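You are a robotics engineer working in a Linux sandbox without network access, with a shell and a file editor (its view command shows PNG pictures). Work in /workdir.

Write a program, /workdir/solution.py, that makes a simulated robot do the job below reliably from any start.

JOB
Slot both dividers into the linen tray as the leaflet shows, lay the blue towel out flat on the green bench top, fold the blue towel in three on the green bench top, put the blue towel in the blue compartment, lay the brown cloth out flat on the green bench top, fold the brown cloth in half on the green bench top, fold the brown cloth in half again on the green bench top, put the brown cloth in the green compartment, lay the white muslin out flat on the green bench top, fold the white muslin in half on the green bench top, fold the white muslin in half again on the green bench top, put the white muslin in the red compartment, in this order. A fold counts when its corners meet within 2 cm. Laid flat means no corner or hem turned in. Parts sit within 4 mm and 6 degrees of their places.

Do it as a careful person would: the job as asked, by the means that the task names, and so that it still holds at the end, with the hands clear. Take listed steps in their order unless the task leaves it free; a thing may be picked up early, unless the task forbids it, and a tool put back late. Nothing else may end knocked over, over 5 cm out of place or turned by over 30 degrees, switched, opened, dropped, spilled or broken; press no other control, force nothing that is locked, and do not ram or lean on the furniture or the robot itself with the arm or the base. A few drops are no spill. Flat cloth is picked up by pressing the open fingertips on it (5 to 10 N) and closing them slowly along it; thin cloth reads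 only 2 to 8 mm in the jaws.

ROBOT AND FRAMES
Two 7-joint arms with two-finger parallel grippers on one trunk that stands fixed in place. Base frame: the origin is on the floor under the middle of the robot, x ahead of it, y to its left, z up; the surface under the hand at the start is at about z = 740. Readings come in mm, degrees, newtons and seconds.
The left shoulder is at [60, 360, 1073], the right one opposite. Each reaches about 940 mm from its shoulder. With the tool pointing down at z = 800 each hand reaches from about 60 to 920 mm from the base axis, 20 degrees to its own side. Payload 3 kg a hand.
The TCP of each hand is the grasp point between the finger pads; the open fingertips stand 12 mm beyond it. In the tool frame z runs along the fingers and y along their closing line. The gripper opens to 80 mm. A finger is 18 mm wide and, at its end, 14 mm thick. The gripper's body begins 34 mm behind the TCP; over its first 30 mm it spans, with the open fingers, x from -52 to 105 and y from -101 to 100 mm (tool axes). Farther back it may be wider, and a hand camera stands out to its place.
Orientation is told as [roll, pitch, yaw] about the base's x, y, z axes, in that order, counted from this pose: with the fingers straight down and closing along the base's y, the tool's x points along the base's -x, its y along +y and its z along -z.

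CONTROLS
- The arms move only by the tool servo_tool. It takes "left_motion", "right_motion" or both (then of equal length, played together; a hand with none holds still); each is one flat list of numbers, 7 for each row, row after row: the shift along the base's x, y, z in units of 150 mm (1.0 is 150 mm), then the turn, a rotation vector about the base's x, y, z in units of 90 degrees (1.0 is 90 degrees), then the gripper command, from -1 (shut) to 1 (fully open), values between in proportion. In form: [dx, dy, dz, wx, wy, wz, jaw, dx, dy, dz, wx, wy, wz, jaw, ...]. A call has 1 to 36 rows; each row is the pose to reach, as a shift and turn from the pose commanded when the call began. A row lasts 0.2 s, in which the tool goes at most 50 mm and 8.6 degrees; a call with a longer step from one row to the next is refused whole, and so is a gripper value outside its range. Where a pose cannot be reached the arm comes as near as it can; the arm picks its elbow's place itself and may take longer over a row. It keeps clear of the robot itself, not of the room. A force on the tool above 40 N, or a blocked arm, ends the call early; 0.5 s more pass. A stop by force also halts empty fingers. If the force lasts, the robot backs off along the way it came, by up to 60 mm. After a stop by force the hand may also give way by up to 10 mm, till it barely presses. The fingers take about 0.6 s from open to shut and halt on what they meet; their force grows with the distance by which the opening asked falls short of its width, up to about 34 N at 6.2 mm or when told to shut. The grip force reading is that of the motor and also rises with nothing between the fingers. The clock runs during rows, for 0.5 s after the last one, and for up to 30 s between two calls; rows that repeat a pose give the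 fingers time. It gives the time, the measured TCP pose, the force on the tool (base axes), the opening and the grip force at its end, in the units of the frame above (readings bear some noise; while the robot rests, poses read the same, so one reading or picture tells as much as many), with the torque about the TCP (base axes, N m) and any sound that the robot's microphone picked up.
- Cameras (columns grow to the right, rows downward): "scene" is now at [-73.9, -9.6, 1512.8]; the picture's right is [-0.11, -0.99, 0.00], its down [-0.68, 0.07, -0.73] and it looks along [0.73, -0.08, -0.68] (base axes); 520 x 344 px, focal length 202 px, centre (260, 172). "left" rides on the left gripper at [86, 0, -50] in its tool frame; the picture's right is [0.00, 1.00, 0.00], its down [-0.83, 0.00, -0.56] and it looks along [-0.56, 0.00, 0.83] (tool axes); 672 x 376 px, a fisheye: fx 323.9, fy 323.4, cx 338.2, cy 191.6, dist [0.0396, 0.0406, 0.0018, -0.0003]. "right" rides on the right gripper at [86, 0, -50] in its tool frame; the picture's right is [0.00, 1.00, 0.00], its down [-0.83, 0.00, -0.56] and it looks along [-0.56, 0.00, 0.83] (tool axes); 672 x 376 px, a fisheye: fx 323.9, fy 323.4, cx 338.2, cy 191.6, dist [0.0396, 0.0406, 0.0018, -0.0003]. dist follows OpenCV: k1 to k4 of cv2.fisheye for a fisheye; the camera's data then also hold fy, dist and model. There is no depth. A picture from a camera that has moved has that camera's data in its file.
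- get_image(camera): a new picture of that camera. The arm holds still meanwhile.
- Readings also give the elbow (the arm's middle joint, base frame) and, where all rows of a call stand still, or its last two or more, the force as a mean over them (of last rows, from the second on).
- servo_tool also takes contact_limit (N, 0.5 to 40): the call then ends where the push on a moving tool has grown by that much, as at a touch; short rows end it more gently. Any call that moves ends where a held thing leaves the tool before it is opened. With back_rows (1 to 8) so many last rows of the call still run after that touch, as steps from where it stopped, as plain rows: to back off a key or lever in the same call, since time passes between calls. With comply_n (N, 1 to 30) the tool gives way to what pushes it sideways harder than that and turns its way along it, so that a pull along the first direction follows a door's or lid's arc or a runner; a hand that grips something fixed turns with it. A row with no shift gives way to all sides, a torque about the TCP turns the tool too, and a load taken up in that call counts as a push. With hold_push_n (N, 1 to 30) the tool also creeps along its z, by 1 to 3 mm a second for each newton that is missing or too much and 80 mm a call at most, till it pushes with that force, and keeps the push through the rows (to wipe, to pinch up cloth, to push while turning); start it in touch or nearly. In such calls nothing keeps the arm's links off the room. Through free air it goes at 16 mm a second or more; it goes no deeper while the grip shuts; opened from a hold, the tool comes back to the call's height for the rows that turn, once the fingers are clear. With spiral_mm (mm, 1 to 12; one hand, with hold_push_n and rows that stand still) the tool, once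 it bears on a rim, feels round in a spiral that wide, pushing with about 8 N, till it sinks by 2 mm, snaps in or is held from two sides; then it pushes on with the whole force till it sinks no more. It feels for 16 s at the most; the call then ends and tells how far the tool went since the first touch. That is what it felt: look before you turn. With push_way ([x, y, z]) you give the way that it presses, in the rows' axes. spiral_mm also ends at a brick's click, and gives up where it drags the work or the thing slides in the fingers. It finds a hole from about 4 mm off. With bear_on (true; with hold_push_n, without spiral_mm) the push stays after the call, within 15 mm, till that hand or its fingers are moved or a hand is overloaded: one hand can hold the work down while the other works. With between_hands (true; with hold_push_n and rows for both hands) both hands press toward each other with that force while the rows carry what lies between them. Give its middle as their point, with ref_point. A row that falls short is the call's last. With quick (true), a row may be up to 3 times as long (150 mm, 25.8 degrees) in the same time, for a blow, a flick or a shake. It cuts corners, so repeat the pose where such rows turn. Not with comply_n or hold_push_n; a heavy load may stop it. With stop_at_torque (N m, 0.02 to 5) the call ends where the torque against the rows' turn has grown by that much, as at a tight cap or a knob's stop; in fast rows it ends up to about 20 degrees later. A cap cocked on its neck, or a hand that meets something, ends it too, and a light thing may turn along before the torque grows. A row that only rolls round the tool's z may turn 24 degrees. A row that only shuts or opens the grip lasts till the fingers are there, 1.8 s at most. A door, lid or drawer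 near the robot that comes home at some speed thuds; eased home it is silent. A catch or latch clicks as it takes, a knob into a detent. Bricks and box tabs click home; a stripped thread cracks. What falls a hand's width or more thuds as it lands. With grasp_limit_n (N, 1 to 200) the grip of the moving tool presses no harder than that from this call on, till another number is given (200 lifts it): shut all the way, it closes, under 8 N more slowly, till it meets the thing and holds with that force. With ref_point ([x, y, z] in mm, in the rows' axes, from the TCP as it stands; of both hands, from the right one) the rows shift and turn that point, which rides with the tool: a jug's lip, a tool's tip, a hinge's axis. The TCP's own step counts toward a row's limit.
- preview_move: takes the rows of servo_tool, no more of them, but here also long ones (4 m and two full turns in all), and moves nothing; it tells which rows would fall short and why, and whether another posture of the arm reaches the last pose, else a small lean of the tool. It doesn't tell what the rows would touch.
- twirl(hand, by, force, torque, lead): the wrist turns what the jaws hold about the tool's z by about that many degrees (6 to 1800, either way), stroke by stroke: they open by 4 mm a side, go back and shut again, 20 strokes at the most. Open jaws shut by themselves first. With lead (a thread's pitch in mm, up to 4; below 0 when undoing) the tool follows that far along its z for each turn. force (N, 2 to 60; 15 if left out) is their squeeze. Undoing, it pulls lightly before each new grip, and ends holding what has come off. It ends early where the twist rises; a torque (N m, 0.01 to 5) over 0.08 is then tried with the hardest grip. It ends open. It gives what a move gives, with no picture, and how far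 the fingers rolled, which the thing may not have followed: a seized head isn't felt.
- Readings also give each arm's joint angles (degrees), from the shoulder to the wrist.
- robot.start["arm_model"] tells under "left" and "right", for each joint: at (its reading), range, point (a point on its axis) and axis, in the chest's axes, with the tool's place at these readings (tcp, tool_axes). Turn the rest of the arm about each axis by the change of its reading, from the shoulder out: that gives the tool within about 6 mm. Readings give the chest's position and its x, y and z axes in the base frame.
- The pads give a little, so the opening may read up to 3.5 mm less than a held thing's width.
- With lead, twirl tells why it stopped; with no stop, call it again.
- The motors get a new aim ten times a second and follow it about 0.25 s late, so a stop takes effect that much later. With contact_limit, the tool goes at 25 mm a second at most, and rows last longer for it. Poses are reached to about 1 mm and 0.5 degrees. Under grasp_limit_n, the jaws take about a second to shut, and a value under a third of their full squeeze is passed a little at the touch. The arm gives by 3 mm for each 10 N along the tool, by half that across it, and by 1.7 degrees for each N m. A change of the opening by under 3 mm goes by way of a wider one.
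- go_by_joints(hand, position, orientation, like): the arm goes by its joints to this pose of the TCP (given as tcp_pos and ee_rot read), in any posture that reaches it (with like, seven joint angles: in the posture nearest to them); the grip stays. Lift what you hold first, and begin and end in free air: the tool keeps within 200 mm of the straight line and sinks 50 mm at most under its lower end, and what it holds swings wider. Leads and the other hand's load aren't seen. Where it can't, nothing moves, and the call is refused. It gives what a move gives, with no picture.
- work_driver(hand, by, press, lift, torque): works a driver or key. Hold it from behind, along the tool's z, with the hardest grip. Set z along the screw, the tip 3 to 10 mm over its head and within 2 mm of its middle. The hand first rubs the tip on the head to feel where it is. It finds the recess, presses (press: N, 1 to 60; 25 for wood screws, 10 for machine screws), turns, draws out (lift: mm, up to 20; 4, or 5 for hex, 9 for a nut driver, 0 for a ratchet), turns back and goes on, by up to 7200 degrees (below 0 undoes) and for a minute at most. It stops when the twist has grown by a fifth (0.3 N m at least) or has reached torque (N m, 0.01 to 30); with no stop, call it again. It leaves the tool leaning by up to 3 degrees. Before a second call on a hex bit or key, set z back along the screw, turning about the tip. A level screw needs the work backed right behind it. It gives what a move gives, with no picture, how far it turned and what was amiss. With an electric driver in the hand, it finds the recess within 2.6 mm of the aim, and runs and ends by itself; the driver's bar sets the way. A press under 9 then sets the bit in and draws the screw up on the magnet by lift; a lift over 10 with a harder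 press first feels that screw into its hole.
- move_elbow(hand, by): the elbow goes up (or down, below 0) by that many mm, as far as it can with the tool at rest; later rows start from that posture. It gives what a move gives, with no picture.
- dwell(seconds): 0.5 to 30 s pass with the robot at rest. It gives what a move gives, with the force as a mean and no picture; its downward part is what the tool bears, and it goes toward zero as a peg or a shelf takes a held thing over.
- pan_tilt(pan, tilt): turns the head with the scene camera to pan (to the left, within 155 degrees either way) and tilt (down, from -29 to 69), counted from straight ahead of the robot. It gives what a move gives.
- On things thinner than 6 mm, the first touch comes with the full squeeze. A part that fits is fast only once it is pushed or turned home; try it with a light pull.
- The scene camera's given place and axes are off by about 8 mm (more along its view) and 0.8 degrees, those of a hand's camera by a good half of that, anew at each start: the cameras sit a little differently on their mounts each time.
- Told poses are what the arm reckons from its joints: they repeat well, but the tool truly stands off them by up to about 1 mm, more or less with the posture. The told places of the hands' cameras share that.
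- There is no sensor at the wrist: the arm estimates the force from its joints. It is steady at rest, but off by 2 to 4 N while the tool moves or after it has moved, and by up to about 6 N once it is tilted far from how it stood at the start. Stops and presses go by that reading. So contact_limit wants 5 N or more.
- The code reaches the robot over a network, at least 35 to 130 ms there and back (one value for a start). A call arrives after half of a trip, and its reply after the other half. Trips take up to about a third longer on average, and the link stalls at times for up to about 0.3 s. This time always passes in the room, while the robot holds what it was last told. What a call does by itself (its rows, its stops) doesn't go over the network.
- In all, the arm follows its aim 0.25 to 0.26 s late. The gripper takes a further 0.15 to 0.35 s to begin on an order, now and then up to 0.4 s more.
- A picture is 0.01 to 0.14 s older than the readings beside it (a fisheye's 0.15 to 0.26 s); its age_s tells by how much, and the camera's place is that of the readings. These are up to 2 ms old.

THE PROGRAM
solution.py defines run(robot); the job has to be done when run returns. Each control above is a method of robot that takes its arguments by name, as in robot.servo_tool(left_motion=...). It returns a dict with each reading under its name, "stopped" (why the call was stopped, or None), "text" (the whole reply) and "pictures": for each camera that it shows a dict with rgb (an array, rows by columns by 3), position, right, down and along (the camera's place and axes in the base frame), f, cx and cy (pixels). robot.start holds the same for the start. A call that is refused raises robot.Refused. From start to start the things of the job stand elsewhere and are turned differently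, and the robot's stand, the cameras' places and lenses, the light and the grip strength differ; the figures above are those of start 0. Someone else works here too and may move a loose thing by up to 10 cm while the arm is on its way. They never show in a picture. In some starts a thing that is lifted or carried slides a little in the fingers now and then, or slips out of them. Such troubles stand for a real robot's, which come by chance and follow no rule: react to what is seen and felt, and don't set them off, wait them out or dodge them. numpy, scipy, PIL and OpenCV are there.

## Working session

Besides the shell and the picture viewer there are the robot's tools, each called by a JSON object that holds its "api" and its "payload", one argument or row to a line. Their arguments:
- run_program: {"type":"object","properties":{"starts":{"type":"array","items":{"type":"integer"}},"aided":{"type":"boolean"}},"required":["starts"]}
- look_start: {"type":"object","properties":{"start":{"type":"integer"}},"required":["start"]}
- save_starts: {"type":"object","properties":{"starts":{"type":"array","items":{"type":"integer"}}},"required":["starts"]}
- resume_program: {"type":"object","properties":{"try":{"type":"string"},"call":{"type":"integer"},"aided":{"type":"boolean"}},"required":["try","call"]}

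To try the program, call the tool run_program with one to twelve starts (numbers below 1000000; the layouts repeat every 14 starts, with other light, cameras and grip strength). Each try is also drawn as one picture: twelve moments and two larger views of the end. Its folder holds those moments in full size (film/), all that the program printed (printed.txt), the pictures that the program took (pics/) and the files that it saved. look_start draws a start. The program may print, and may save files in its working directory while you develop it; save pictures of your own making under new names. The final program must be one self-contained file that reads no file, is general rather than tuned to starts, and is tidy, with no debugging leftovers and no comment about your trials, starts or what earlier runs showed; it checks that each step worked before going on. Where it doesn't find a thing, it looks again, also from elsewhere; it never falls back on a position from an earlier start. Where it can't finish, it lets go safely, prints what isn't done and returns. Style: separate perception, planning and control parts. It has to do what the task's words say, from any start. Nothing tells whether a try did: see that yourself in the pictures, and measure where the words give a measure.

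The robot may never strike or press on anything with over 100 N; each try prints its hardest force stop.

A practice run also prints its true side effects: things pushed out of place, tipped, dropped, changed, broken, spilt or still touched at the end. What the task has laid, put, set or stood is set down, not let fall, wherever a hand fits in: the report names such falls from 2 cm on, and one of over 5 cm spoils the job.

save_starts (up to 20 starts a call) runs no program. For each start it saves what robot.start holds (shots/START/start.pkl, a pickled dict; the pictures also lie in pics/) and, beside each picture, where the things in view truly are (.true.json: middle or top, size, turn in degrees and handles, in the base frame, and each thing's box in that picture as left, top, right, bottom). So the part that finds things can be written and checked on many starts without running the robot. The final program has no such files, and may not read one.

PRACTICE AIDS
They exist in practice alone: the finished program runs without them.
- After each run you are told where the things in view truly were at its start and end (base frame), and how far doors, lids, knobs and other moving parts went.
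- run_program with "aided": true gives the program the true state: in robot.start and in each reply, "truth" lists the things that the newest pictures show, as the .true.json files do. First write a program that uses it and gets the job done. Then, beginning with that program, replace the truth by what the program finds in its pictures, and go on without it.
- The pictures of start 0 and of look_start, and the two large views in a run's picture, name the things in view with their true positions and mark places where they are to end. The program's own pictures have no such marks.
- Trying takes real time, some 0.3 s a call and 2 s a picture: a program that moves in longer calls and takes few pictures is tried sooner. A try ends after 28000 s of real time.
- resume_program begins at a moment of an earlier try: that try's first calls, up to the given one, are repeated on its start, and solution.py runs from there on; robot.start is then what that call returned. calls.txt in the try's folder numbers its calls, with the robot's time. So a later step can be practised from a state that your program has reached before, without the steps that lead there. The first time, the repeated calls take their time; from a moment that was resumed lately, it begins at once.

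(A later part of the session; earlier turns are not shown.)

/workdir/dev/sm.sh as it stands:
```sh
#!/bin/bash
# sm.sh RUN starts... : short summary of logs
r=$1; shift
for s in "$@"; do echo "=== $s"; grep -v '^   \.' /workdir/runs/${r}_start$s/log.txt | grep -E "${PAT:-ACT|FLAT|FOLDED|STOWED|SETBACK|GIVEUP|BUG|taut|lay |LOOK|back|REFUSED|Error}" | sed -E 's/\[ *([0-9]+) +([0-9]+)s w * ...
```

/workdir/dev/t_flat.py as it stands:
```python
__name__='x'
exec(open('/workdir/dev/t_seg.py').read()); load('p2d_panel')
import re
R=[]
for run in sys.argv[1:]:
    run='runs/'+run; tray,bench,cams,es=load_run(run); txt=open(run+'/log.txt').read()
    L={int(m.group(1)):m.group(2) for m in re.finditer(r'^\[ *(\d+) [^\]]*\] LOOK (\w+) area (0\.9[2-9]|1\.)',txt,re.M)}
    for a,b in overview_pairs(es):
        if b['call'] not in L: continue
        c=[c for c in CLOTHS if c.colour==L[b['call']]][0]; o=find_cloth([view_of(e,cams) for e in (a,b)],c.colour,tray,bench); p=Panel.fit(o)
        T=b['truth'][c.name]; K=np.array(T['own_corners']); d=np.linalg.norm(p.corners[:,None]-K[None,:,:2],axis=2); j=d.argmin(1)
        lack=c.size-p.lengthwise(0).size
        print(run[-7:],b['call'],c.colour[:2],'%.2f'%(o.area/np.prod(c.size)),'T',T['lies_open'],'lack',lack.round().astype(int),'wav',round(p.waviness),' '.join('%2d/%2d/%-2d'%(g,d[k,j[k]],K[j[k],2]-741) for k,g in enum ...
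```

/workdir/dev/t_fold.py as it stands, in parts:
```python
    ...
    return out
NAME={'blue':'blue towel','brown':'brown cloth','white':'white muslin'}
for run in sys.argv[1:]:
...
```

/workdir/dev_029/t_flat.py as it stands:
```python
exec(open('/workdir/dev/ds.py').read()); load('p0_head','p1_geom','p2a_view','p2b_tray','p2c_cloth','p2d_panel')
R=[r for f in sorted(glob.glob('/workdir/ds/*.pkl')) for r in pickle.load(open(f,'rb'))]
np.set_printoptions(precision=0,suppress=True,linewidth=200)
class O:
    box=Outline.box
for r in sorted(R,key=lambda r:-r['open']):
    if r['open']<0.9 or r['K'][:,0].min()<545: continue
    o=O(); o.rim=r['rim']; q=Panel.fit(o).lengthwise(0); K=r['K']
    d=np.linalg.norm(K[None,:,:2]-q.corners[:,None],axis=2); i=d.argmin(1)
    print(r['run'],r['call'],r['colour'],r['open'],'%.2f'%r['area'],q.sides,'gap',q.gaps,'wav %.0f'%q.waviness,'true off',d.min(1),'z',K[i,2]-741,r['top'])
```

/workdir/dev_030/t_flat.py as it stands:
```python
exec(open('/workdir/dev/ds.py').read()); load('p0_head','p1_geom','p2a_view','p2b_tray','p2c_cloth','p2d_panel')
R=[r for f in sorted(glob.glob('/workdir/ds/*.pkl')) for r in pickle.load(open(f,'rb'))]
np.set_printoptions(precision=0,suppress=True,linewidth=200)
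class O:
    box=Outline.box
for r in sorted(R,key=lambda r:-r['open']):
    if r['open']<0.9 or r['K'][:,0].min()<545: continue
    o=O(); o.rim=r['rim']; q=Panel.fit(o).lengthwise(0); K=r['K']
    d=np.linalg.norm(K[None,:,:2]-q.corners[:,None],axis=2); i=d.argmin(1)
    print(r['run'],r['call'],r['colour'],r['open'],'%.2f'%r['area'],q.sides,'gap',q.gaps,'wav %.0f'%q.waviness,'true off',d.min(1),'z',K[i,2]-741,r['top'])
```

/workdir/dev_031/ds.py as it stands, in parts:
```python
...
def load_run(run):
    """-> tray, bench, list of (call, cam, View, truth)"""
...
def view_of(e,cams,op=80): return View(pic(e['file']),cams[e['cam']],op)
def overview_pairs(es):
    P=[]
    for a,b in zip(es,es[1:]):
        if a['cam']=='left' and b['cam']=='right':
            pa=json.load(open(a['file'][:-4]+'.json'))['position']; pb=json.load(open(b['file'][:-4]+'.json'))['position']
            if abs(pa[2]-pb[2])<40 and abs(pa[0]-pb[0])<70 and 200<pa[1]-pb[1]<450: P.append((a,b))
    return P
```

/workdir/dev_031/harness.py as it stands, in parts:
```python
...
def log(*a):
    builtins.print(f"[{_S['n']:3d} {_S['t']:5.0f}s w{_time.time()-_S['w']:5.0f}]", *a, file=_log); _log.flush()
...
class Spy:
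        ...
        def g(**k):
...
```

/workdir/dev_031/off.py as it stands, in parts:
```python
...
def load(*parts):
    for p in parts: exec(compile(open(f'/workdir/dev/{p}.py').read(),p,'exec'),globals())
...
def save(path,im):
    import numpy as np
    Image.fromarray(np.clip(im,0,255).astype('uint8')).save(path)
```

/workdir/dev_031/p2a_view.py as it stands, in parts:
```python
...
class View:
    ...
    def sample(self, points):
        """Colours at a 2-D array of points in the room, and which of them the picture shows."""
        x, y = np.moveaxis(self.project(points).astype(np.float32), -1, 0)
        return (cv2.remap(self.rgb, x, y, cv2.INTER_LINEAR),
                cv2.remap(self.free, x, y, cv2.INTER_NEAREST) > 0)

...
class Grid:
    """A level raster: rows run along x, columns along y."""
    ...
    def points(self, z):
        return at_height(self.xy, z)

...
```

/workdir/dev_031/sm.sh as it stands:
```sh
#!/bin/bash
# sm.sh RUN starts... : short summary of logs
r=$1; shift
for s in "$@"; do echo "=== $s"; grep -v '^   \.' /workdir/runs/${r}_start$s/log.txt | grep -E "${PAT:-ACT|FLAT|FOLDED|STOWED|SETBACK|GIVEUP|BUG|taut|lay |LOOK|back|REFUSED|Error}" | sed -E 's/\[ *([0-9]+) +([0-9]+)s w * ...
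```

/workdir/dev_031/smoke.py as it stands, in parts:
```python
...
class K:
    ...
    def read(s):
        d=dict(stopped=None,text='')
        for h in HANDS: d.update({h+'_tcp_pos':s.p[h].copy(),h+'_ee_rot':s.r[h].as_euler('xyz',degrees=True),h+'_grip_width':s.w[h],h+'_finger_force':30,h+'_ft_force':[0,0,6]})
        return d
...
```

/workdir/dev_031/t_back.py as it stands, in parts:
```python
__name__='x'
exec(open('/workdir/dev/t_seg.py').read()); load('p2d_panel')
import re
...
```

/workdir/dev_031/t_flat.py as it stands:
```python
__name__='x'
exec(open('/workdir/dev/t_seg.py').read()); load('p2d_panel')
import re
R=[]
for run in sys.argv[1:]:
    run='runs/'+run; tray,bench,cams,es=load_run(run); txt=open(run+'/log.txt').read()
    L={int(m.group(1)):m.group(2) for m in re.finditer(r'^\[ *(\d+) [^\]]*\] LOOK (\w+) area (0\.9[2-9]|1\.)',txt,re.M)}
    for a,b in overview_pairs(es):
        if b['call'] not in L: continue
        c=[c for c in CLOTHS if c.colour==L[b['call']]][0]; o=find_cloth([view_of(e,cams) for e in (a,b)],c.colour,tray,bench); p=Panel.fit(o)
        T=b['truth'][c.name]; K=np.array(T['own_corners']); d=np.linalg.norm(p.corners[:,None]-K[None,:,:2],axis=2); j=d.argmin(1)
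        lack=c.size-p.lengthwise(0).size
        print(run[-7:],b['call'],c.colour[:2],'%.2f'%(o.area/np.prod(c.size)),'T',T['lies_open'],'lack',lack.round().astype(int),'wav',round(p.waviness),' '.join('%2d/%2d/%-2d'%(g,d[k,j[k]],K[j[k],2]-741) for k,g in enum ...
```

```bash
cd /workdir; sed -n 1,60p dev/t_seg.py; sed -n 1,50p dev/ds.py; grep -h FOLDED runs/031_start{0,1,2,5,6,8,10}/log.txt | cut -c1-100 | grep -v 0.675
```

```text
exec(open('/workdir/dev/ds.py').read()); load('p0_head','p1_geom','p2a_view','p2b_tray','p2c_cloth')
def draw(o,view,truth=None,half=190,sc=1.0,tips=None,centre=None):
    c=o.middle if centre is None else centre
    g=Grid.around(c,half,1/sc); im=view.sample(g.points(741))[0]; im=np.ascontiguousarray(np.clip(im*min(1.6,150/np.median(im)),0,255).astype('uint8')[::-1,::-1])
    P=lambda xy:(int(round((c[1]+half-xy[1])*sc))-1,int(round((c[0]+half-xy[0])*sc))-1)
    for q in o.rim[::3]: cv2.circle(im,P(q),0,(255,0,0),-1)
    for k,t in enumerate(o.tips() if tips is None else tips):
        cv2.line(im,P(t.xy),P(t.xy+15*t.inward),(255,255,0),1); cv2.putText(im,f'{t.angle:.0f}' if not t.chance else f'{t.chance*100:.0f}%',P(t.xy-14*t.inward+[0,10]),0,0.35,(0,0,0),1)
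    if truth:
        for k,q in enumerate(truth['own_corners']): cv2.circle(im,P(q),4,(255,0,255) if q[2]<746 else (0,255,255),1); cv2.putText(im,str(k),P(np.array(q[:2])+[3,-5]),0,0.35,(255,0,255),1)
    return im
if __name__=='__main__':
  rows=[]
  for run in ('011_start10','011_start4','011_start9'):
    tray,bench,cams,es=load_run('runs/'+run); a,b=overview_pairs(es)[0]
    V=[view_of(e,cams) for e in (a,b)]; r=[]
    for c in CLOTHS:
        t0=time.time(); o=find_cloth(V,c.colour,tray,bench); T=o.tips(); print(run,c.name,o.area,time.time()-t0)
        for t in T: print('   ',t.xy.round(),round(t.angle),round(t.bluntness,1),t.runs,round(t.mottle,3),round(t.parallax,1),round(min(dist(t.xy,q[:2]) for q in b['truth'][c.name]['own_corners'])))
        r.append(draw(o,V[0] if o.middle[1]>0 else V[1],b['truth'][c.name],160,1.2))
    rows.append(np.hstack(r))
  save('v/m.png',np.vstack(rows))
exec(open('/workdir/dev/off.py').read())
def load_run(run):
    """-> tray, bench, list of (call, cam, View, truth)"""
    t,b,c=pickle.load(open(f'{run}/cal.pkl','rb'))
    cams={}
    for h in c: cams[h]=Camera(); cams[h].__dict__.update(c[h])
    files=[f for f in sorted(glob.glob(f'{run}/pics/*.png'),key=lambda f:int(os.path.basename(f).split('_')[0])) if not os.path.basename(f).startswith('000')]
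    lines=[l.split(' ',2) for l in open(f'{run}/truth.txt')] if os.path.exists(f'{run}/truth.txt') else []
    out=[]
    if lines and len(files)>len(lines): files=files[-len(lines):]
    for i,f in enumerate(files):
        cam=f[:-4].split('_')[-1]
        tr=json.loads(lines[i][2]) if i<len(lines) else {}
        out.append(dict(file=f,call=int(lines[i][0]) if i<len(lines) else -1,cam=cam,truth=tr))
    return Frame(**t),Frame(**b),cams,out
def view_of(e,cams,op=80): return View(pic(e['file']),cams[e['cam']],op)
def overview_pairs(es):
    P=[]
    for a,b in zip(es,es[1:]):
        if a['cam']=='left' and b['cam']=='right':
            pa=json.load(open(a['file'][:-4]+'.json'))['position']; pb=json.load(open(b['file'][:-4]+'.json'))['position']
            if abs(pa[2]-pb[2])<40 and abs(pa[0]-pb[0])<70 and 200<pa[1]-pb[1]<450: P.append((a,b))
    return P
[211   360s w  999] FOLDED 1.0 off [ 5.8 -4.9  6.   9.1] [ 7.4  3.8 11.1  2.6] [296, 279, 122, 120, 
[370   639s w 1797] FOLDED 1.0 off [ 2.6 -5.2 -4.9  4.1] [4.5 4.9 2.3 7.3] [9, 22, 267, 268, 265, 27
[403   692s w 1958] FOLDED 1.0 off [-0.8  3.2  0.1 -0.2] [3.4 5.9 7.  1.4] [4, 21, 8, 16, 11, 20]
[509   865s w 2527] FOLDED 1.0 off [ 5.   3.2  2.1 -0.8] [5.1 3.1 5.3 1.2] [273, 275, 4, 7, 276, 272
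[160   273s w  680] FOLDED 1.0 off [3.5 7.3 3.6 4.1] [3.5 5.2 5.4 2.8] [296, 294, 134, 134, 323, 325
[337   588s w 1552] FOLDED 1.0 off [ 0.5 -2.3 -4.7  0. ] [ 6.1  3.6 13.1  0.9] [267, 266, 14, 29, 27
[370   644s w 1684] FOLDED 1.0 off [3.8 7.  7.4 8.3] [4.3 3.6 2.5 9.4] [17, 22, 16, 27, 31, 14]
[199   342s w  962] FOLDED 1.0 off [ 9.1  5.2  9.  -4.2] [6.2 9.4 2.4 3.5] [287, 298, 125, 121, 310,
[372   651s w 1833] FOLDED 1.0 off [ 7.4  0.2 -4.4  3.7] [ 6.   5.1  9.3 11. ] [19, 15, 269, 264, 26
[406   704s w 1992] FOLDED 1.0 off [ 4.3 -3.4 16.4 -0.4] [ 5.4  2.1 13.9  4.1] [25, 16, 9, 20, 33, 1
[210   364s w  920] FOLDED 1.0 off [6.2 5.  3.6 7. ] [4.6 5.6 3.5 5.1] [285, 297, 130, 130, 317, 321
[481   854s w 2339] FOLDED 1.0 off [-1.8 10.6 -6.8  3.7] [3.5 5.7 4.7 4.7] [28, 18, 273, 266, 268, 2
[163   284s w  727] FOLDED 1.0 off [2.7 4.7 6.  4.6] [4.5 3.2 4.8 6.1] [296, 290, 133, 131, 322, 321
[333   589s w 1569] FOLDED 1.0 off [-0.2  0.1 -8.7 -3.8] [6.4 5.3 6.9 6.1] [6, 16, 258, 266, 264, 26
[367   646s w 1722] FOLDED 1.0 off [ 1.6  2.1 -5.4  3.3] [3.7 3.9 3.3 4.1] [4, 17, 9, 14, 6, 16]
[474   831s w 2229] FOLDED 1.0 off [0.4 5.1 0.3 1.6] [8.4 6.2 7.5 4.8] [14, 2, 269, 271, 270, 270]
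[508   888s w 2434] FOLDED 1.0 off [-1.1  1.3 16.2  6.9] [ 5.7  5.3  8.2 16.4] [13, 2, 30, 20, 18, 3
[169   280s w  689] FOLDED 1.0 off [ 7.9  3.9  6.5 -3.6] [2.9 4.6 2.5 4.5] [289, 295, 119, 125, 321,
[304   512s w 1303] FOLDED 1.0 off [-3.7  3.8 -3.4 -8. ] [2.4 6.  9.2 2.4] [18, 8, 268, 267, 265, 27
[337   568s w 1462] FOLDED 1.0 off [ 8.1  0.2 12.3  2.3] [5.6 4.9 6.5 8.8] [26, 5, 25, 1, 5, 26]
[459   777s w 1954] FOLDED 1.0 off [-2.5  1.8  1.1 -1.7] [4.  3.  5.2 4.6] [273, 269, 6, 17, 274, 26
[485   823s w 2081] FOLDED 1.0 off [3.8 3.5 0.4 4. ] [4.1 5.4 4.1 5.5] [11, 10, 6, 6, 12, 8]
[219   388s w  915] FOLDED 1.0 off [3.1 5.5 6.7 3.6] [ 4.3  5.9 11.3  4.3] [292, 292, 130, 132, 321,
[442   783s w 2031] FOLDED 1.0 off [ -0.3  -4.2 -11.3  -0.2] [5.2 4.1 3.8 4.2] [263, 254, 17, 11, 26
[476   838s w 2188] FOLDED 1.0 off [5.8 5.5 2.4 1.9] [ 4.2  5.  11.4  3.4] [15, 12, 5, 12, 17, 8]
```

```bash
cd /workdir; cat dev/off.py; cat > dev/t_fv.py <<'E'
exec(open('/workdir/dev/ds.py').read()); load('p0_head','p1_geom','p2a_view','p2b_tray','p2c_cloth','p2d_panel')
NAME={'blue':'blue towel','brown':'brown cloth','white':'white muslin'}
ims=[]
for spec in sys.argv[1:]:
    run,call,col=spec.split(':'); call=int(call)
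    tray,bench,cams,es=load_run('runs/'+run)
    E=[e for e in es if call-1<=e['call']<=call]
    K=np.array(E[-1]['truth'][NAME[col]]['own_corners'])
    for e in E:
        v=view_of(e,cams); g=Grid(520,760,K[:,1].mean()-160,K[:,1].mean()+160,0.7)
        im=v.sample(g.points(743))[0]; im=np.ascontiguousarray(np.clip(im*min(1.8,170/np.median(im)),0,255).astype('uint8')[::-1,::-1])
        for q in K: cv2.circle(im,(int((K[:,1].mean()+160-q[1])/0.7),int((760-q[0])/0.7)),3,(255,0,255),1)
        cv2.putText(im,spec+' '+e['cam'],(3,12),0,0.45,(255,0,0),1); ims.append(im)
w=min(i.shape[1] for i in ims); ims=[i[:,:w] for i in ims]
while len(ims)%4: ims.append(0*ims[0])
save('v/m.png',np.vstack([np.hstack(ims[i:i+4]) for i in range(0,len(ims),4)]))
E
python3 dev/t_fv.py 031_start0:370:brown 031_start1:337:brown 031_start5:481:brown 031_start6:474:white 031_start8:459:white 031_start8:304:brown
```

```text
import json,glob,os,pickle,sys,time
from PIL import Image
def load(*parts):
    for p in parts: exec(compile(open(f'/workdir/dev/{p}.py').read(),p,'exec'),globals())
def pic(path):
    d=json.load(open(path[:-4]+'.json')); import numpy as np
    d={k:(np.array(v) if isinstance(v,list) else v) for k,v in d.items()}
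    d['rgb']=np.array(Image.open(path).convert('RGB')); return d
def true_start(i):
    T={}
    for c in ['scene','left','right']:
        for t in json.load(open(f'/workdir/shots/{i%14}/pics/000_{c}.true.json'))['things']: T[t['name']]=t
    return T
def save(path,im):
    import numpy as np
    Image.fromarray(np.clip(im,0,255).astype('uint8')).save(path)
```

View /workdir/v/m.png

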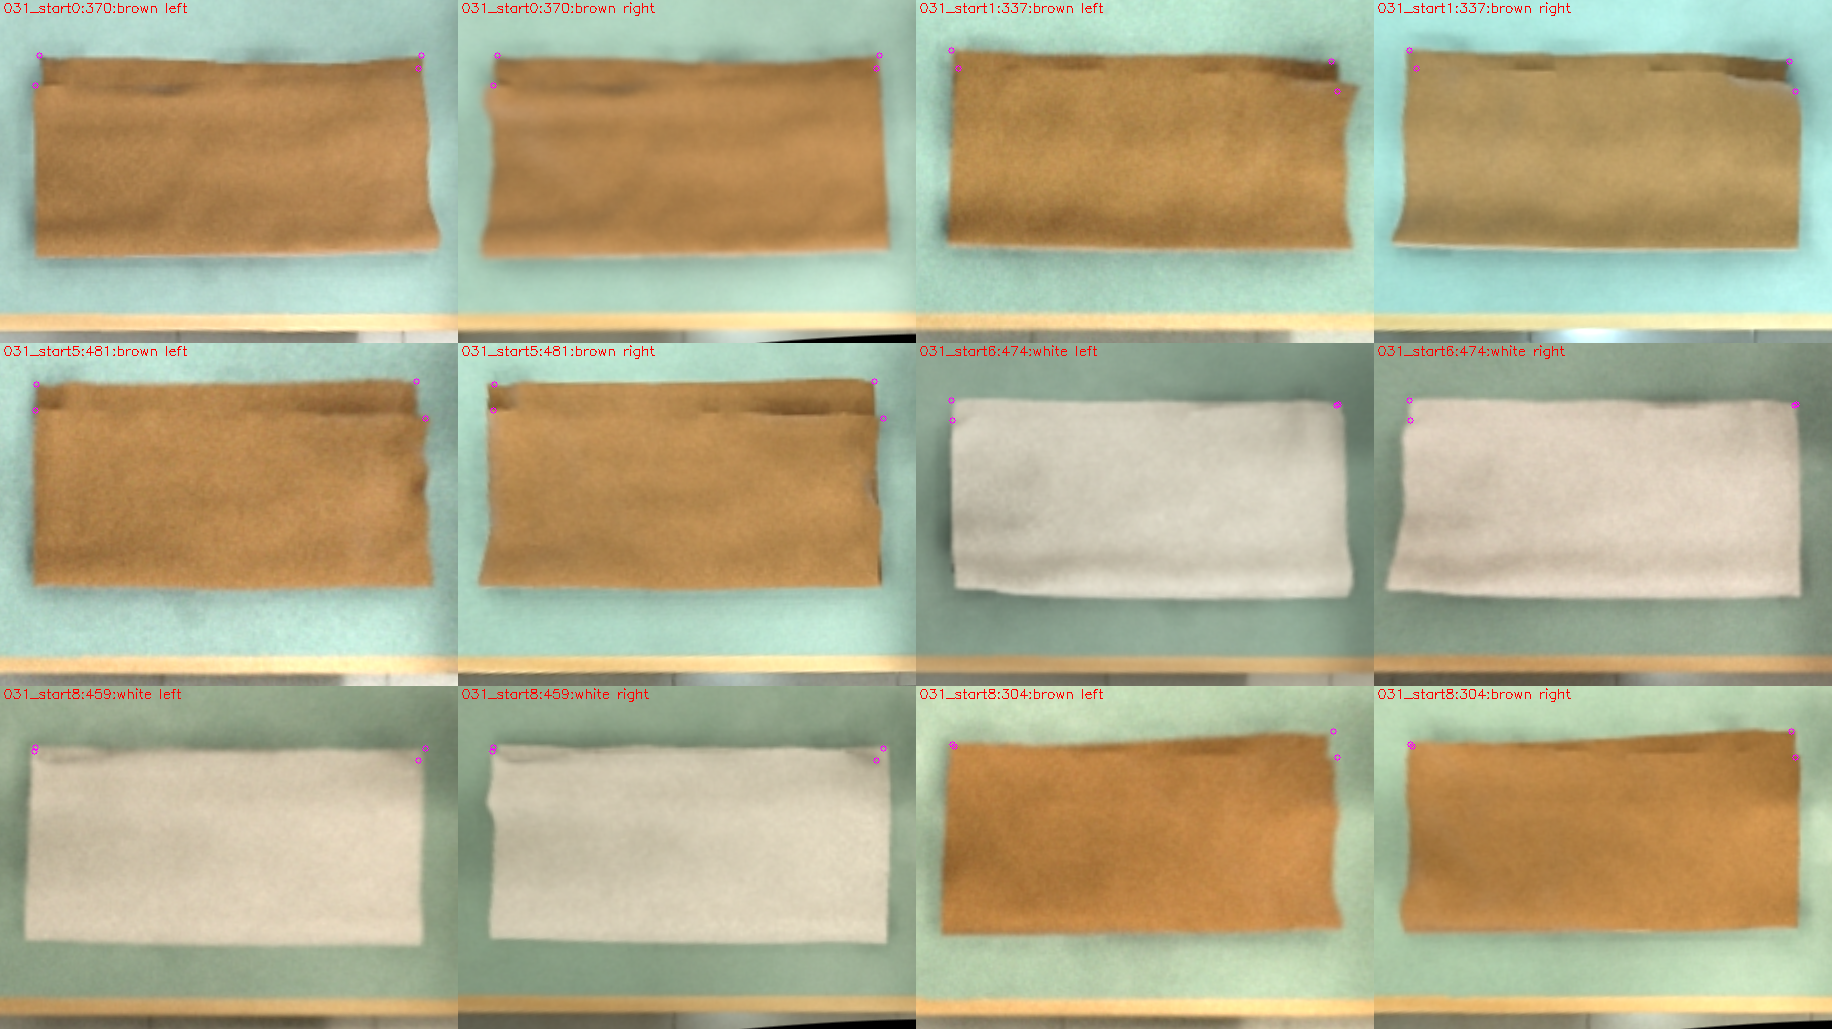

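```bash
cd /workdir; python3 dev/t_flat.py 031 2>/dev/null | head -40; PAT="ACT|FLAT|SETBACK|taut|lay |LOOK|no iron|shove" W=120 dev/sm.sh 031 11 | sed -n '45,130p' | cut -c1-112
```

```text
278 484s shove [-4 -5] 27 {'right': ([726., -70.])}
286 496s  0.25 [713 -81] yaw -8 [204 106. 225 95] gaps [10 10 41 2] wavy 30 T0.28
286 496s ACT 0.13 ('drag', 3)
298 521s  0.34 [690 -148] yaw -14 [167 118 254 161] gaps [16 9 23 34] wavy 29 T0.36
299 521s ACT 0 ('pair', [None, 3], -1.0)
305 536s taut 263 [2, 2] T0.19
305 536s lay False -1 656
312 549s  0.25 [652 -53] yaw 4 [268 136 281 48] gaps [25 31 82 0] wavy 59 T0.28
313 549s ACT 0.18 ('pair', [None, None], 1.0)
320 572s taut 223 [3, 2] T0.2
320 572s lay True 1 828
327 584s  0.32 [821 -52. ] yaw -10 [222 144 272 70] gaps [4 2 9 16] wavy 26 T0.36
328 584s ACT 0.34 ('pair', [1, None], -1.0)
335 604s taut 186 [2, 2] T0.29
335 604s lay False -1 656
342 617s  0.39 [698 -47] yaw 13 [260 171 187 109] gaps [21. 14 3 13] wavy 19 T0.42
342 617s ACT 0.13 ('drag', 2)
353 637s  0.29 [681 -126] yaw -10 [266 61 244. 122] gaps [22 4 8 10. ] wavy 14 T0.31
354 637s ACT 0.26 ('pair', [None, 2], -1.0)
362 658s taut 272 [2, 2] T0.24
362 658s lay False -1 656
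369 670s  0.31 [675 -63] yaw 3 [280 180 318 45] gaps [16 15 107 7] wavy 69 T0.33
370 670s ACT 0.35 ('pair', [None, None], 1.0)
376 683s taut 197 [2, 10] T0.24
376 683s lay False 1 858
383 700s  0.39 [843 -81] yaw -29 [306 219 319 39. ] gaps [1 1 105 10. ] wavy 64 T0.42
384 700s ACT 0.35 ('pair', [0, 2], -1.0)
391 719s taut 340 [2, 2] T0.24
397 725s  0.28 [798 -27. ] yaw 2 [361 122 371 39] gaps [11 9 90 16] wavy 54 T0.31
397 725s ACT 0.15 ('drag', 2)
409 752s  0.28 [722 -118. ] yaw -5 [311 63 296 96] gaps [5 1 18 46] wavy 33 T0.32
410 752s ACT 0.22 ('pair', [None, None], -1.0)
416 764s taut 224 [2, 2] T0.27
416 764s lay True -1 656
423 777s  0.55 [713 -105] yaw 17 [261 140 332 211. ] gaps [8 5 57 36] wavy 59 T0.57
424 777s ACT 0.56 ('pair', [0, 1], 1.0)
430 788s taut 240 [2, 2] T0.51
430 788s lay True 1 828
437 801s  0.84 [740. -77] yaw 5 [264. 241 272 240] gaps [11 3 4 3] wavy 6 T0.83
437 801s ACT iron -174 doubt 41
437 801s shove [-36 8] 95 {'left': ([814. , 35]), 'right': ([668, -192])}
445 816s  0.82 [703 -74] yaw 1 [249 266 225 273] gaps [15 10 4 2] wavy 15 T0.84
445 816s shove [2 4] 79 {'left': ([769, 6]), 'right': ([635, -155. ])}
453 830s  0.84 [705 -68] yaw -3 [267 260 261 237] gaps [3 16 12 4] wavy 15 T0.86
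461 844s  0.92 [690 -67] yaw -0 [273 268 258. 263] gaps [2 11 13 2] wavy 8 T0.93
461 844s ACT iron 86 doubt 24
461 844s shove [15 -3] -86 {'left': ([597, 32]), 'right': ([780, -165])}
469 859s  0.93 [708. -70] yaw 1 [266 269 263 275] gaps [11. 10 2 2] wavy 7 T0.94
477 873s  0.94 [696 -71] yaw -0 [269 266 264 275] gaps [8 7 0 3] wavy 7 T0.95
477 873s FLAT 9 T0.95
477 873s shove [-31 36] 0 {'left': ([696., 34.])}
485 883s  0.90 [673 -36] yaw 1 [275 272. 254 251] gaps [9. 14 1 0] wavy 9 T0.94
485 883s shove [-1 1] -2 {'left': ([666., 68.])}
493 893s  0.90 [674 -35] yaw 1 [277. 270 255. 254] gaps [9 13 0 0] wavy 9 T0.94
```

```bash
cd /workdir; cat dev/t_flat.py | head -30; cat dev/seq.py | head -40; PAT="ACT|FLAT|SETBACK|taut|lay |LOOK|no iron" W=120 dev/sm.sh 031 5 | sed -n '/brown/,$p;' | head -0; for s in 0 1 2 5 6 7 8 9 10 11; do echo -n "$s: "; grep -v '^   \.' runs/031_start$s/log.txt | grep -E "ACT|FLAT|LOOK|SETBACK" | sed -E "s/.*LOOK ([a-z]+) area 0.([0-9]+).*/\2/; s/.*ACT iron.*/I/; s/.*ACT stroke.*/S/; s/.*'turn'.*/t/; s/.*'drag', ([0-9N]).*/d\1/; s/.*'pair', \[([0-9N])[a-z]*, ([0-9N])[a-z]*\], (-?)1.0.*/p\1\2\3/; s/.*FLAT.*/FLAT\n    /; s/.*SETBACK.*/SB/" | tr '\n' ' ' | sed 's/FLAT/FLAT\n   /g'; echo; done
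```

```text
__name__='x'
exec(open('/workdir/dev/t_seg.py').read()); load('p2d_panel')
import re
R=[]
for run in sys.argv[1:]:
    run='runs/'+run; tray,bench,cams,es=load_run(run); txt=open(run+'/log.txt').read()
    L={int(m.group(1)):m.group(2) for m in re.finditer(r'^\[ *(\d+) [^\]]*\] LOOK (\w+) area (0\.9[2-9]|1\.)',txt,re.M)}
    for a,b in overview_pairs(es):
        if b['call'] not in L: continue
        c=[c for c in CLOTHS if c.colour==L[b['call']]][0]; o=find_cloth([view_of(e,cams) for e in (a,b)],c.colour,tray,bench); p=Panel.fit(o)
        T=b['truth'][c.name]; K=np.array(T['own_corners']); d=np.linalg.norm(p.corners[:,None]-K[None,:,:2],axis=2); j=d.argmin(1)
        lack=c.size-p.lengthwise(0).size
        print(run[-7:],b['call'],c.colour[:2],'%.2f'%(o.area/np.prod(c.size)),'T',T['lies_open'],'lack',lack.round().astype(int),'wav',round(p.waviness),' '.join('%2d/%2d/%-2d'%(g,d[k,j[k]],K[j[k],2]-741) for k,g in enumerate(p.gaps)))
# seq.py out colour|auto half scale run... : one row per run, the overview pictures
__name__='x'
exec(open('/workdir/dev/t_seg.py').read())
out,half,sc=sys.argv[1],float(sys.argv[2]),float(sys.argv[3]); rows=[]
import re
for spec in sys.argv[4:]:
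    run,_,sl=spec.partition(':'); run='runs/'+run
    tray,bench,cams,es=load_run(run); r=[]
    L={int(m.group(1)):m.group(2) for m in re.finditer(r'^\[ *(\d+) [^\]]*\] (?:LOOK|FOLD\d) (\w+)',open(run+'/log.txt').read(),re.M)}
    P=[(a,b) for a,b in overview_pairs(es) if b['call'] in L]
    if sl: P=eval('P['+sl.replace('~',':')+']')
    for a,b in P:
        c=[c for c in CLOTHS if c.colour==L[b['call']]][0]; V=[view_of(e,cams) for e in (a,b)]; o=find_cloth(V,c.colour,tray,bench)
        im=draw(o,V[0] if o.middle[1]>0 else V[1],b['truth'].get(c.name),half,sc,tips=[t for t in o.tips() if t.angle<140]); cv2.putText(im,f"{run[-8:]} {b['call']}",(2,10),0,0.35,(0,0,0),1); r.append(im)
    rows.append(np.hstack(r))
W=max(r.shape[1] for r in rows); save(out,np.vstack([np.pad(r,((0,2),(0,W-r.shape[1]),(0,0))) for r in rows]))
0: 33 22 38 23 p0N 61 p12- 71 t 71 pN3- 58 pNN 48 p10- 85 I 97 FLAT
         65 64 33 33 33 37 22 d2 35 d0 38 d0 30 p2N 34 p21 75 p30- 90 I 94 FLAT
         92 50 49 47 25 25 23 41 d2 42 p2N- 83 I 98 FLAT
         98 99 51 52 
1: 35 20 36 26 p03 58 p12- 96 FLAT
         96 65 65 35 34 35 36 20 dN 23 p20- 31 t 32 pN3 44 t 42 pN0 66 t 67 p10- 87 I 96 FLAT
         93 49 49 47 27 27 25 36 d2 31 pNN- 30 pNN 28 pN0- 25 d0 39 p2N- 42 p23- 39 t 38 pN0- 
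2: 36 22 45 28 pN3 52 pN2- 59 pN2- 63 p03 97 S 98 FLAT
         97 65 64 33 34 34 46 22 dN 26 p2N- 44 p30 41 t 46 p32- 86 I 92 I 94 95 S 95 FLAT
         91 51 50 49 27 27 25 45 d3 51 p3N 56 pN1- 77 I 76 97 I 97 
5: 34 18 40 24 t 25 p0N- 48 t 47 dN 38 pNN 55 pN2- 95 I 89 96 FLAT
         64 64 34 34 35 40 18 d2 30 p23- 31 p1N- 34 p23 35 d1 44 p10- 38 p13 60 p10- 64 pNN 75 p10- 75 pN3 79 I 85 84 89 I 89 94 FLAT
         90 91 52 52 50 
6: 33 16 30 24 pN3 75 p12- 95 FLAT
         95 65 65 34 34 34 30 16 d3 26 d2 26 t 29 pN2 68 p0N- 82 I 94 I 94 95 S 96 FLAT
         92 49 48 47 24 25 23 30 d2 33 p23- 93 I 96 98 FLAT
         99 51 51 51 27 
7: 36 22 29 27 pN3 53 pN2- 89 t 90 pN3- 81 I 92 p23- 82 I 93 p23- 83 I 93 p23- 84 I 95 t 89 t 88 pN2- 91 I 98 FLAT
         98 65 65 34 33 32 29 23 d2 28 pN0 32 p23- 61 p23- 67 p10 90 I 92 95 95 FLAT
         93 93 49 48 45 25 
8: 33 19 30 27 p03 74 p12- 90 I 86 97 FLAT
         66 65 34 34 34 30 19 dN 31 p2N- 28 pN0 41 p21- 88 I 94 FLAT
         90 49 49 47 26 26 24 30 d0 44 p3N 83 I 83 84 99 FLAT
         98 50 50 26 26 26 
9: SB 30 20 36 28 p0N 76 p12- 97 FLAT
         97 64 64 33 33 33 36 21 dN 42 p1N- 67 t 67 p01- 89 I 96 FLAT
         93 49 48 48 25 26 24 36 d2 43 p2N 85 p30- 94 I 96 FLAT
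         96 50 50 50 25 26 25 
10: SB 32 22 32 25 29 p1N- 88 p03 94 I 90 97 98 FLAT
         98 65 66 34 35 35 32 22 dN 27 pN3 26 t 25 pNN- 37 p1N- 59 d0 35 d2 41 d2 40 p2N 54 pN0- 89 I 93 I 94 95 FLAT
         91 48 49 47 25 26 24 33 d3 
11: 36 15 37 32 pN2- 61 p12- 69 p03 97 FLAT
         95 65 64 33 33 33 37 15 dN 25 p10- 18 pNN- 23 t 24 t 25 d3 34 pN3- 25 pNN 32 p1N- 39 d2 29 pN2- 31 pNN 39 p02- 28 d2 28 pNN- 55 p01 84 I 82 84 92 I 93 94 FLAT
         90 90 
```

```bash
cd /workdir; cat > /tmp/a.py <<'E'
__name__='x'
exec(open('/workdir/dev/t_seg.py').read())
import re
ims=[]
for s in (0,1,2,5,6,7,8,9,10,11):
    run=f'runs/031_start{s}'; tray,bench,cams,es=load_run(run)
    L=[(int(m.group(1)),m.group(2)) for m in re.finditer(r'^\[ *(\d+) [^\]]*\] LOOK (\w+)',open(run+'/log.txt').read(),re.M)]
    P={b['call']:(a,b) for a,b in overview_pairs(es)}
    for call in (L[0][0],[c for c,k in L if k=='blue'][0]):
        v=view_of(P[call][0],cams); g=Grid(500,1010,-330,520,2.5)
        im=np.ascontiguousarray(np.clip(v.sample(g.points(745))[0],0,255).astype('uint8')[::-1,::-1]); cv2.putText(im,f'{s} {call}',(2,12),0,0.45,(255,0,0),1); ims.append(im)
save('v/m.png',np.vstack([np.hstack(ims[i:i+4]) for i in range(0,len(ims),4)]))
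E
python3 /tmp/a.py
```

```text
(no output)
```

View /workdir/v/m.png

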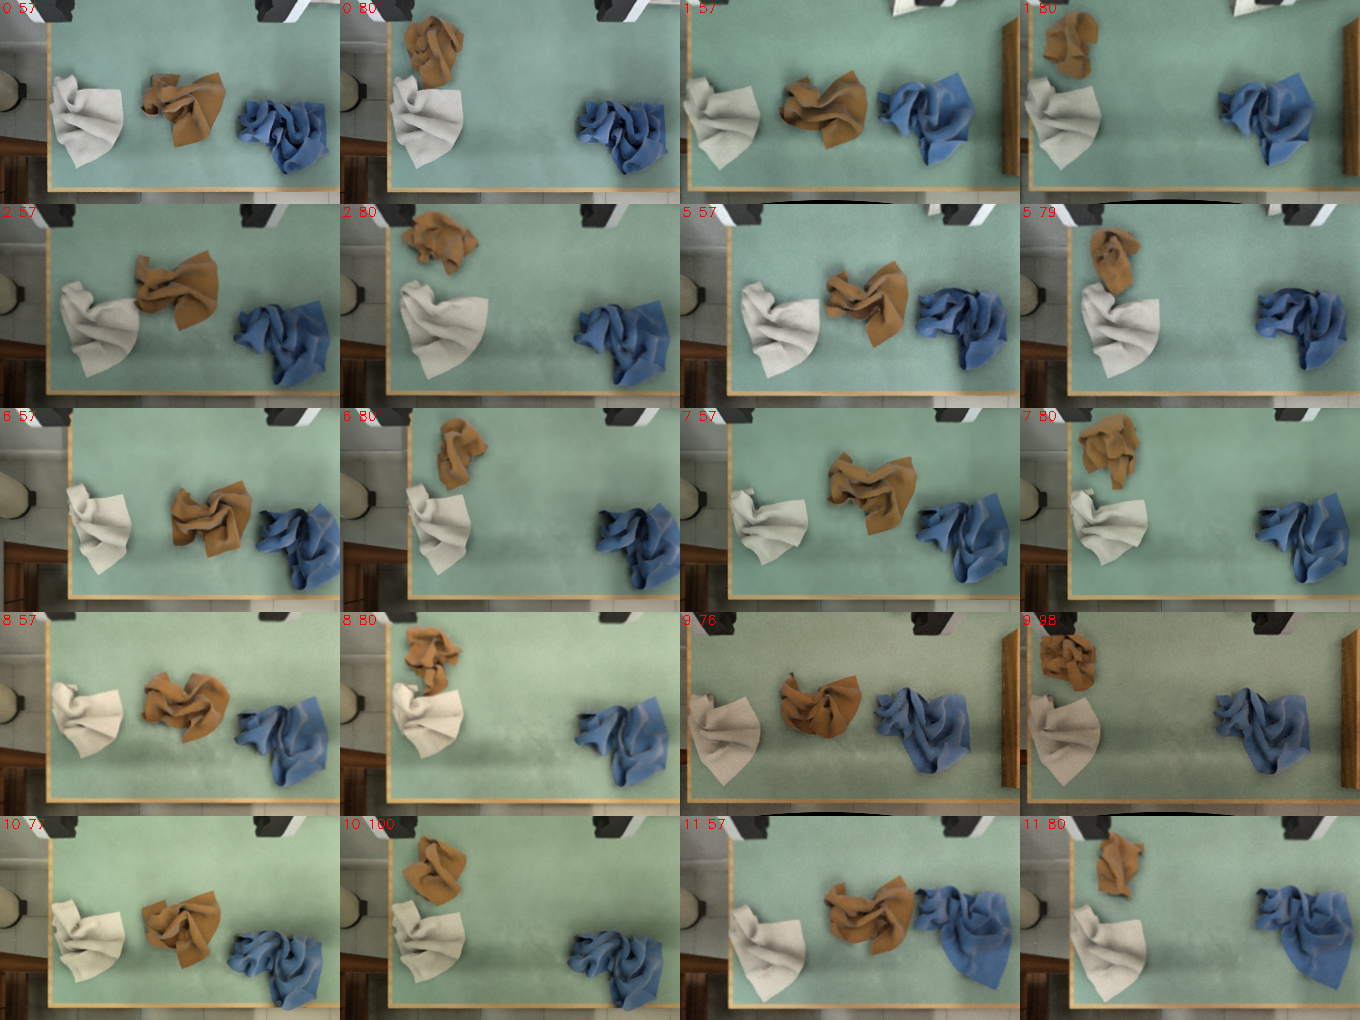

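```bash
cd /workdir; PAT="ACT|FLAT|SETBACK|taut|lay |LOOK|no iron" W=120 dev/sm.sh 031 7 | sed -n '8,45p' | cut -c1-112; python3 dev/seq.py v/m.png 250 0.45 '031_start7:6~13' '031_start5:-16~-9' '031_start10:-22~-15'
```

```text
87 141s lay True 1 850
94 154s  0.53 [817 -37. ] yaw -18 [329. 241 369 133] gaps [15 10. 5. 3. ] wavy 17 T0.54
95 154s ACT 0 ('pair', [None, 2], -1.0)
101 166s taut 296 [2, 2] T0.48
101 166s lay False -1 648
108 180s  0.89 [762 -36. ] yaw -1 [402 283 403 273] gaps [49 2 7 3] wavy 36 T0.91
108 180s ACT 0.37 ('turn', -90, ([11, -28]))
116 196s  0.90 [763 -58] yaw 1 [272 418 282 399. ] gaps [1 11 5. 51] wavy 38 T0.92
117 196s ACT 0.53 ('pair', [None, 3], -1.0)
123 209s taut 240 [8, 3] T0.83
123 209s lay True -1 535
130 224s  0.81 [711 -75] yaw -1 [283 357 284 356] gaps [6. 5 3 47] wavy 34 T0.85
130 224s ACT iron -1 doubt 59
138 238s  0.92 [745 -68] yaw -0 [280 417 285 397] gaps [3 13 5 46] wavy 36 T0.92
139 238s ACT 0 ('pair', [2, 3], -1.0)
146 255s taut 245 [4, 3] T0.8
146 255s lay True -1 535
153 270s  0.82 [712 -75. ] yaw -0 [281. 359 290 356] gaps [4 3 4 31] wavy 24 T0.87
153 270s ACT iron 0 doubt 59
161 284s  0.93 [745 -68] yaw -0 [280 423. 289 392. ] gaps [3 13 9 38] wavy 30 T0.93
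162 284s ACT 0.36 ('pair', [2, 3], -1.0)
169 300s taut 243 [4, 3] T0.81
169 300s lay True -1 535
176 315s  0.83 [713. -76] yaw -0 [280 359 291 359] gaps [3 4 5 33] wavy 24 T0.87
176 315s ACT iron -1 doubt 56
184 329s  0.93 [744 -69] yaw 0 [280 419 292 395. ] gaps [3. 12 7 39] wavy 29 T0.93
185 329s ACT 0.41 ('pair', [2, 3], -1.0)
191 341s taut 249 [3, 3] T0.79
191 341s lay True -1 535
198 356s  0.84 [712 -72] yaw -1 [293 359 289 359] gaps [15 4 5 32] wavy 23 T0.88
198 356s ACT iron -2 doubt 57
206 370s  0.95 [743 -67. ] yaw -0 [297 421 287 395] gaps [9 15 7 35] wavy 27 T0.94
206 370s ACT 0.34 ('turn', 90, ([-12, -0]))
214 388s  0.89 [730 -83] yaw -1 [391. 297. 361 298] gaps [39 13 8 6] wavy 31 T0.89
214 388s ACT 0.51 ('turn', 0, ([-26, 14]))
222 398s  0.88 [706 -72] yaw -3 [396 295 356 296] gaps [46 19 7 5] wavy 35 T0.89
223 398s ACT 0.28 ('pair', [None, 2], -1.0)
229 411s taut 324 [2, 2] T0.83
```

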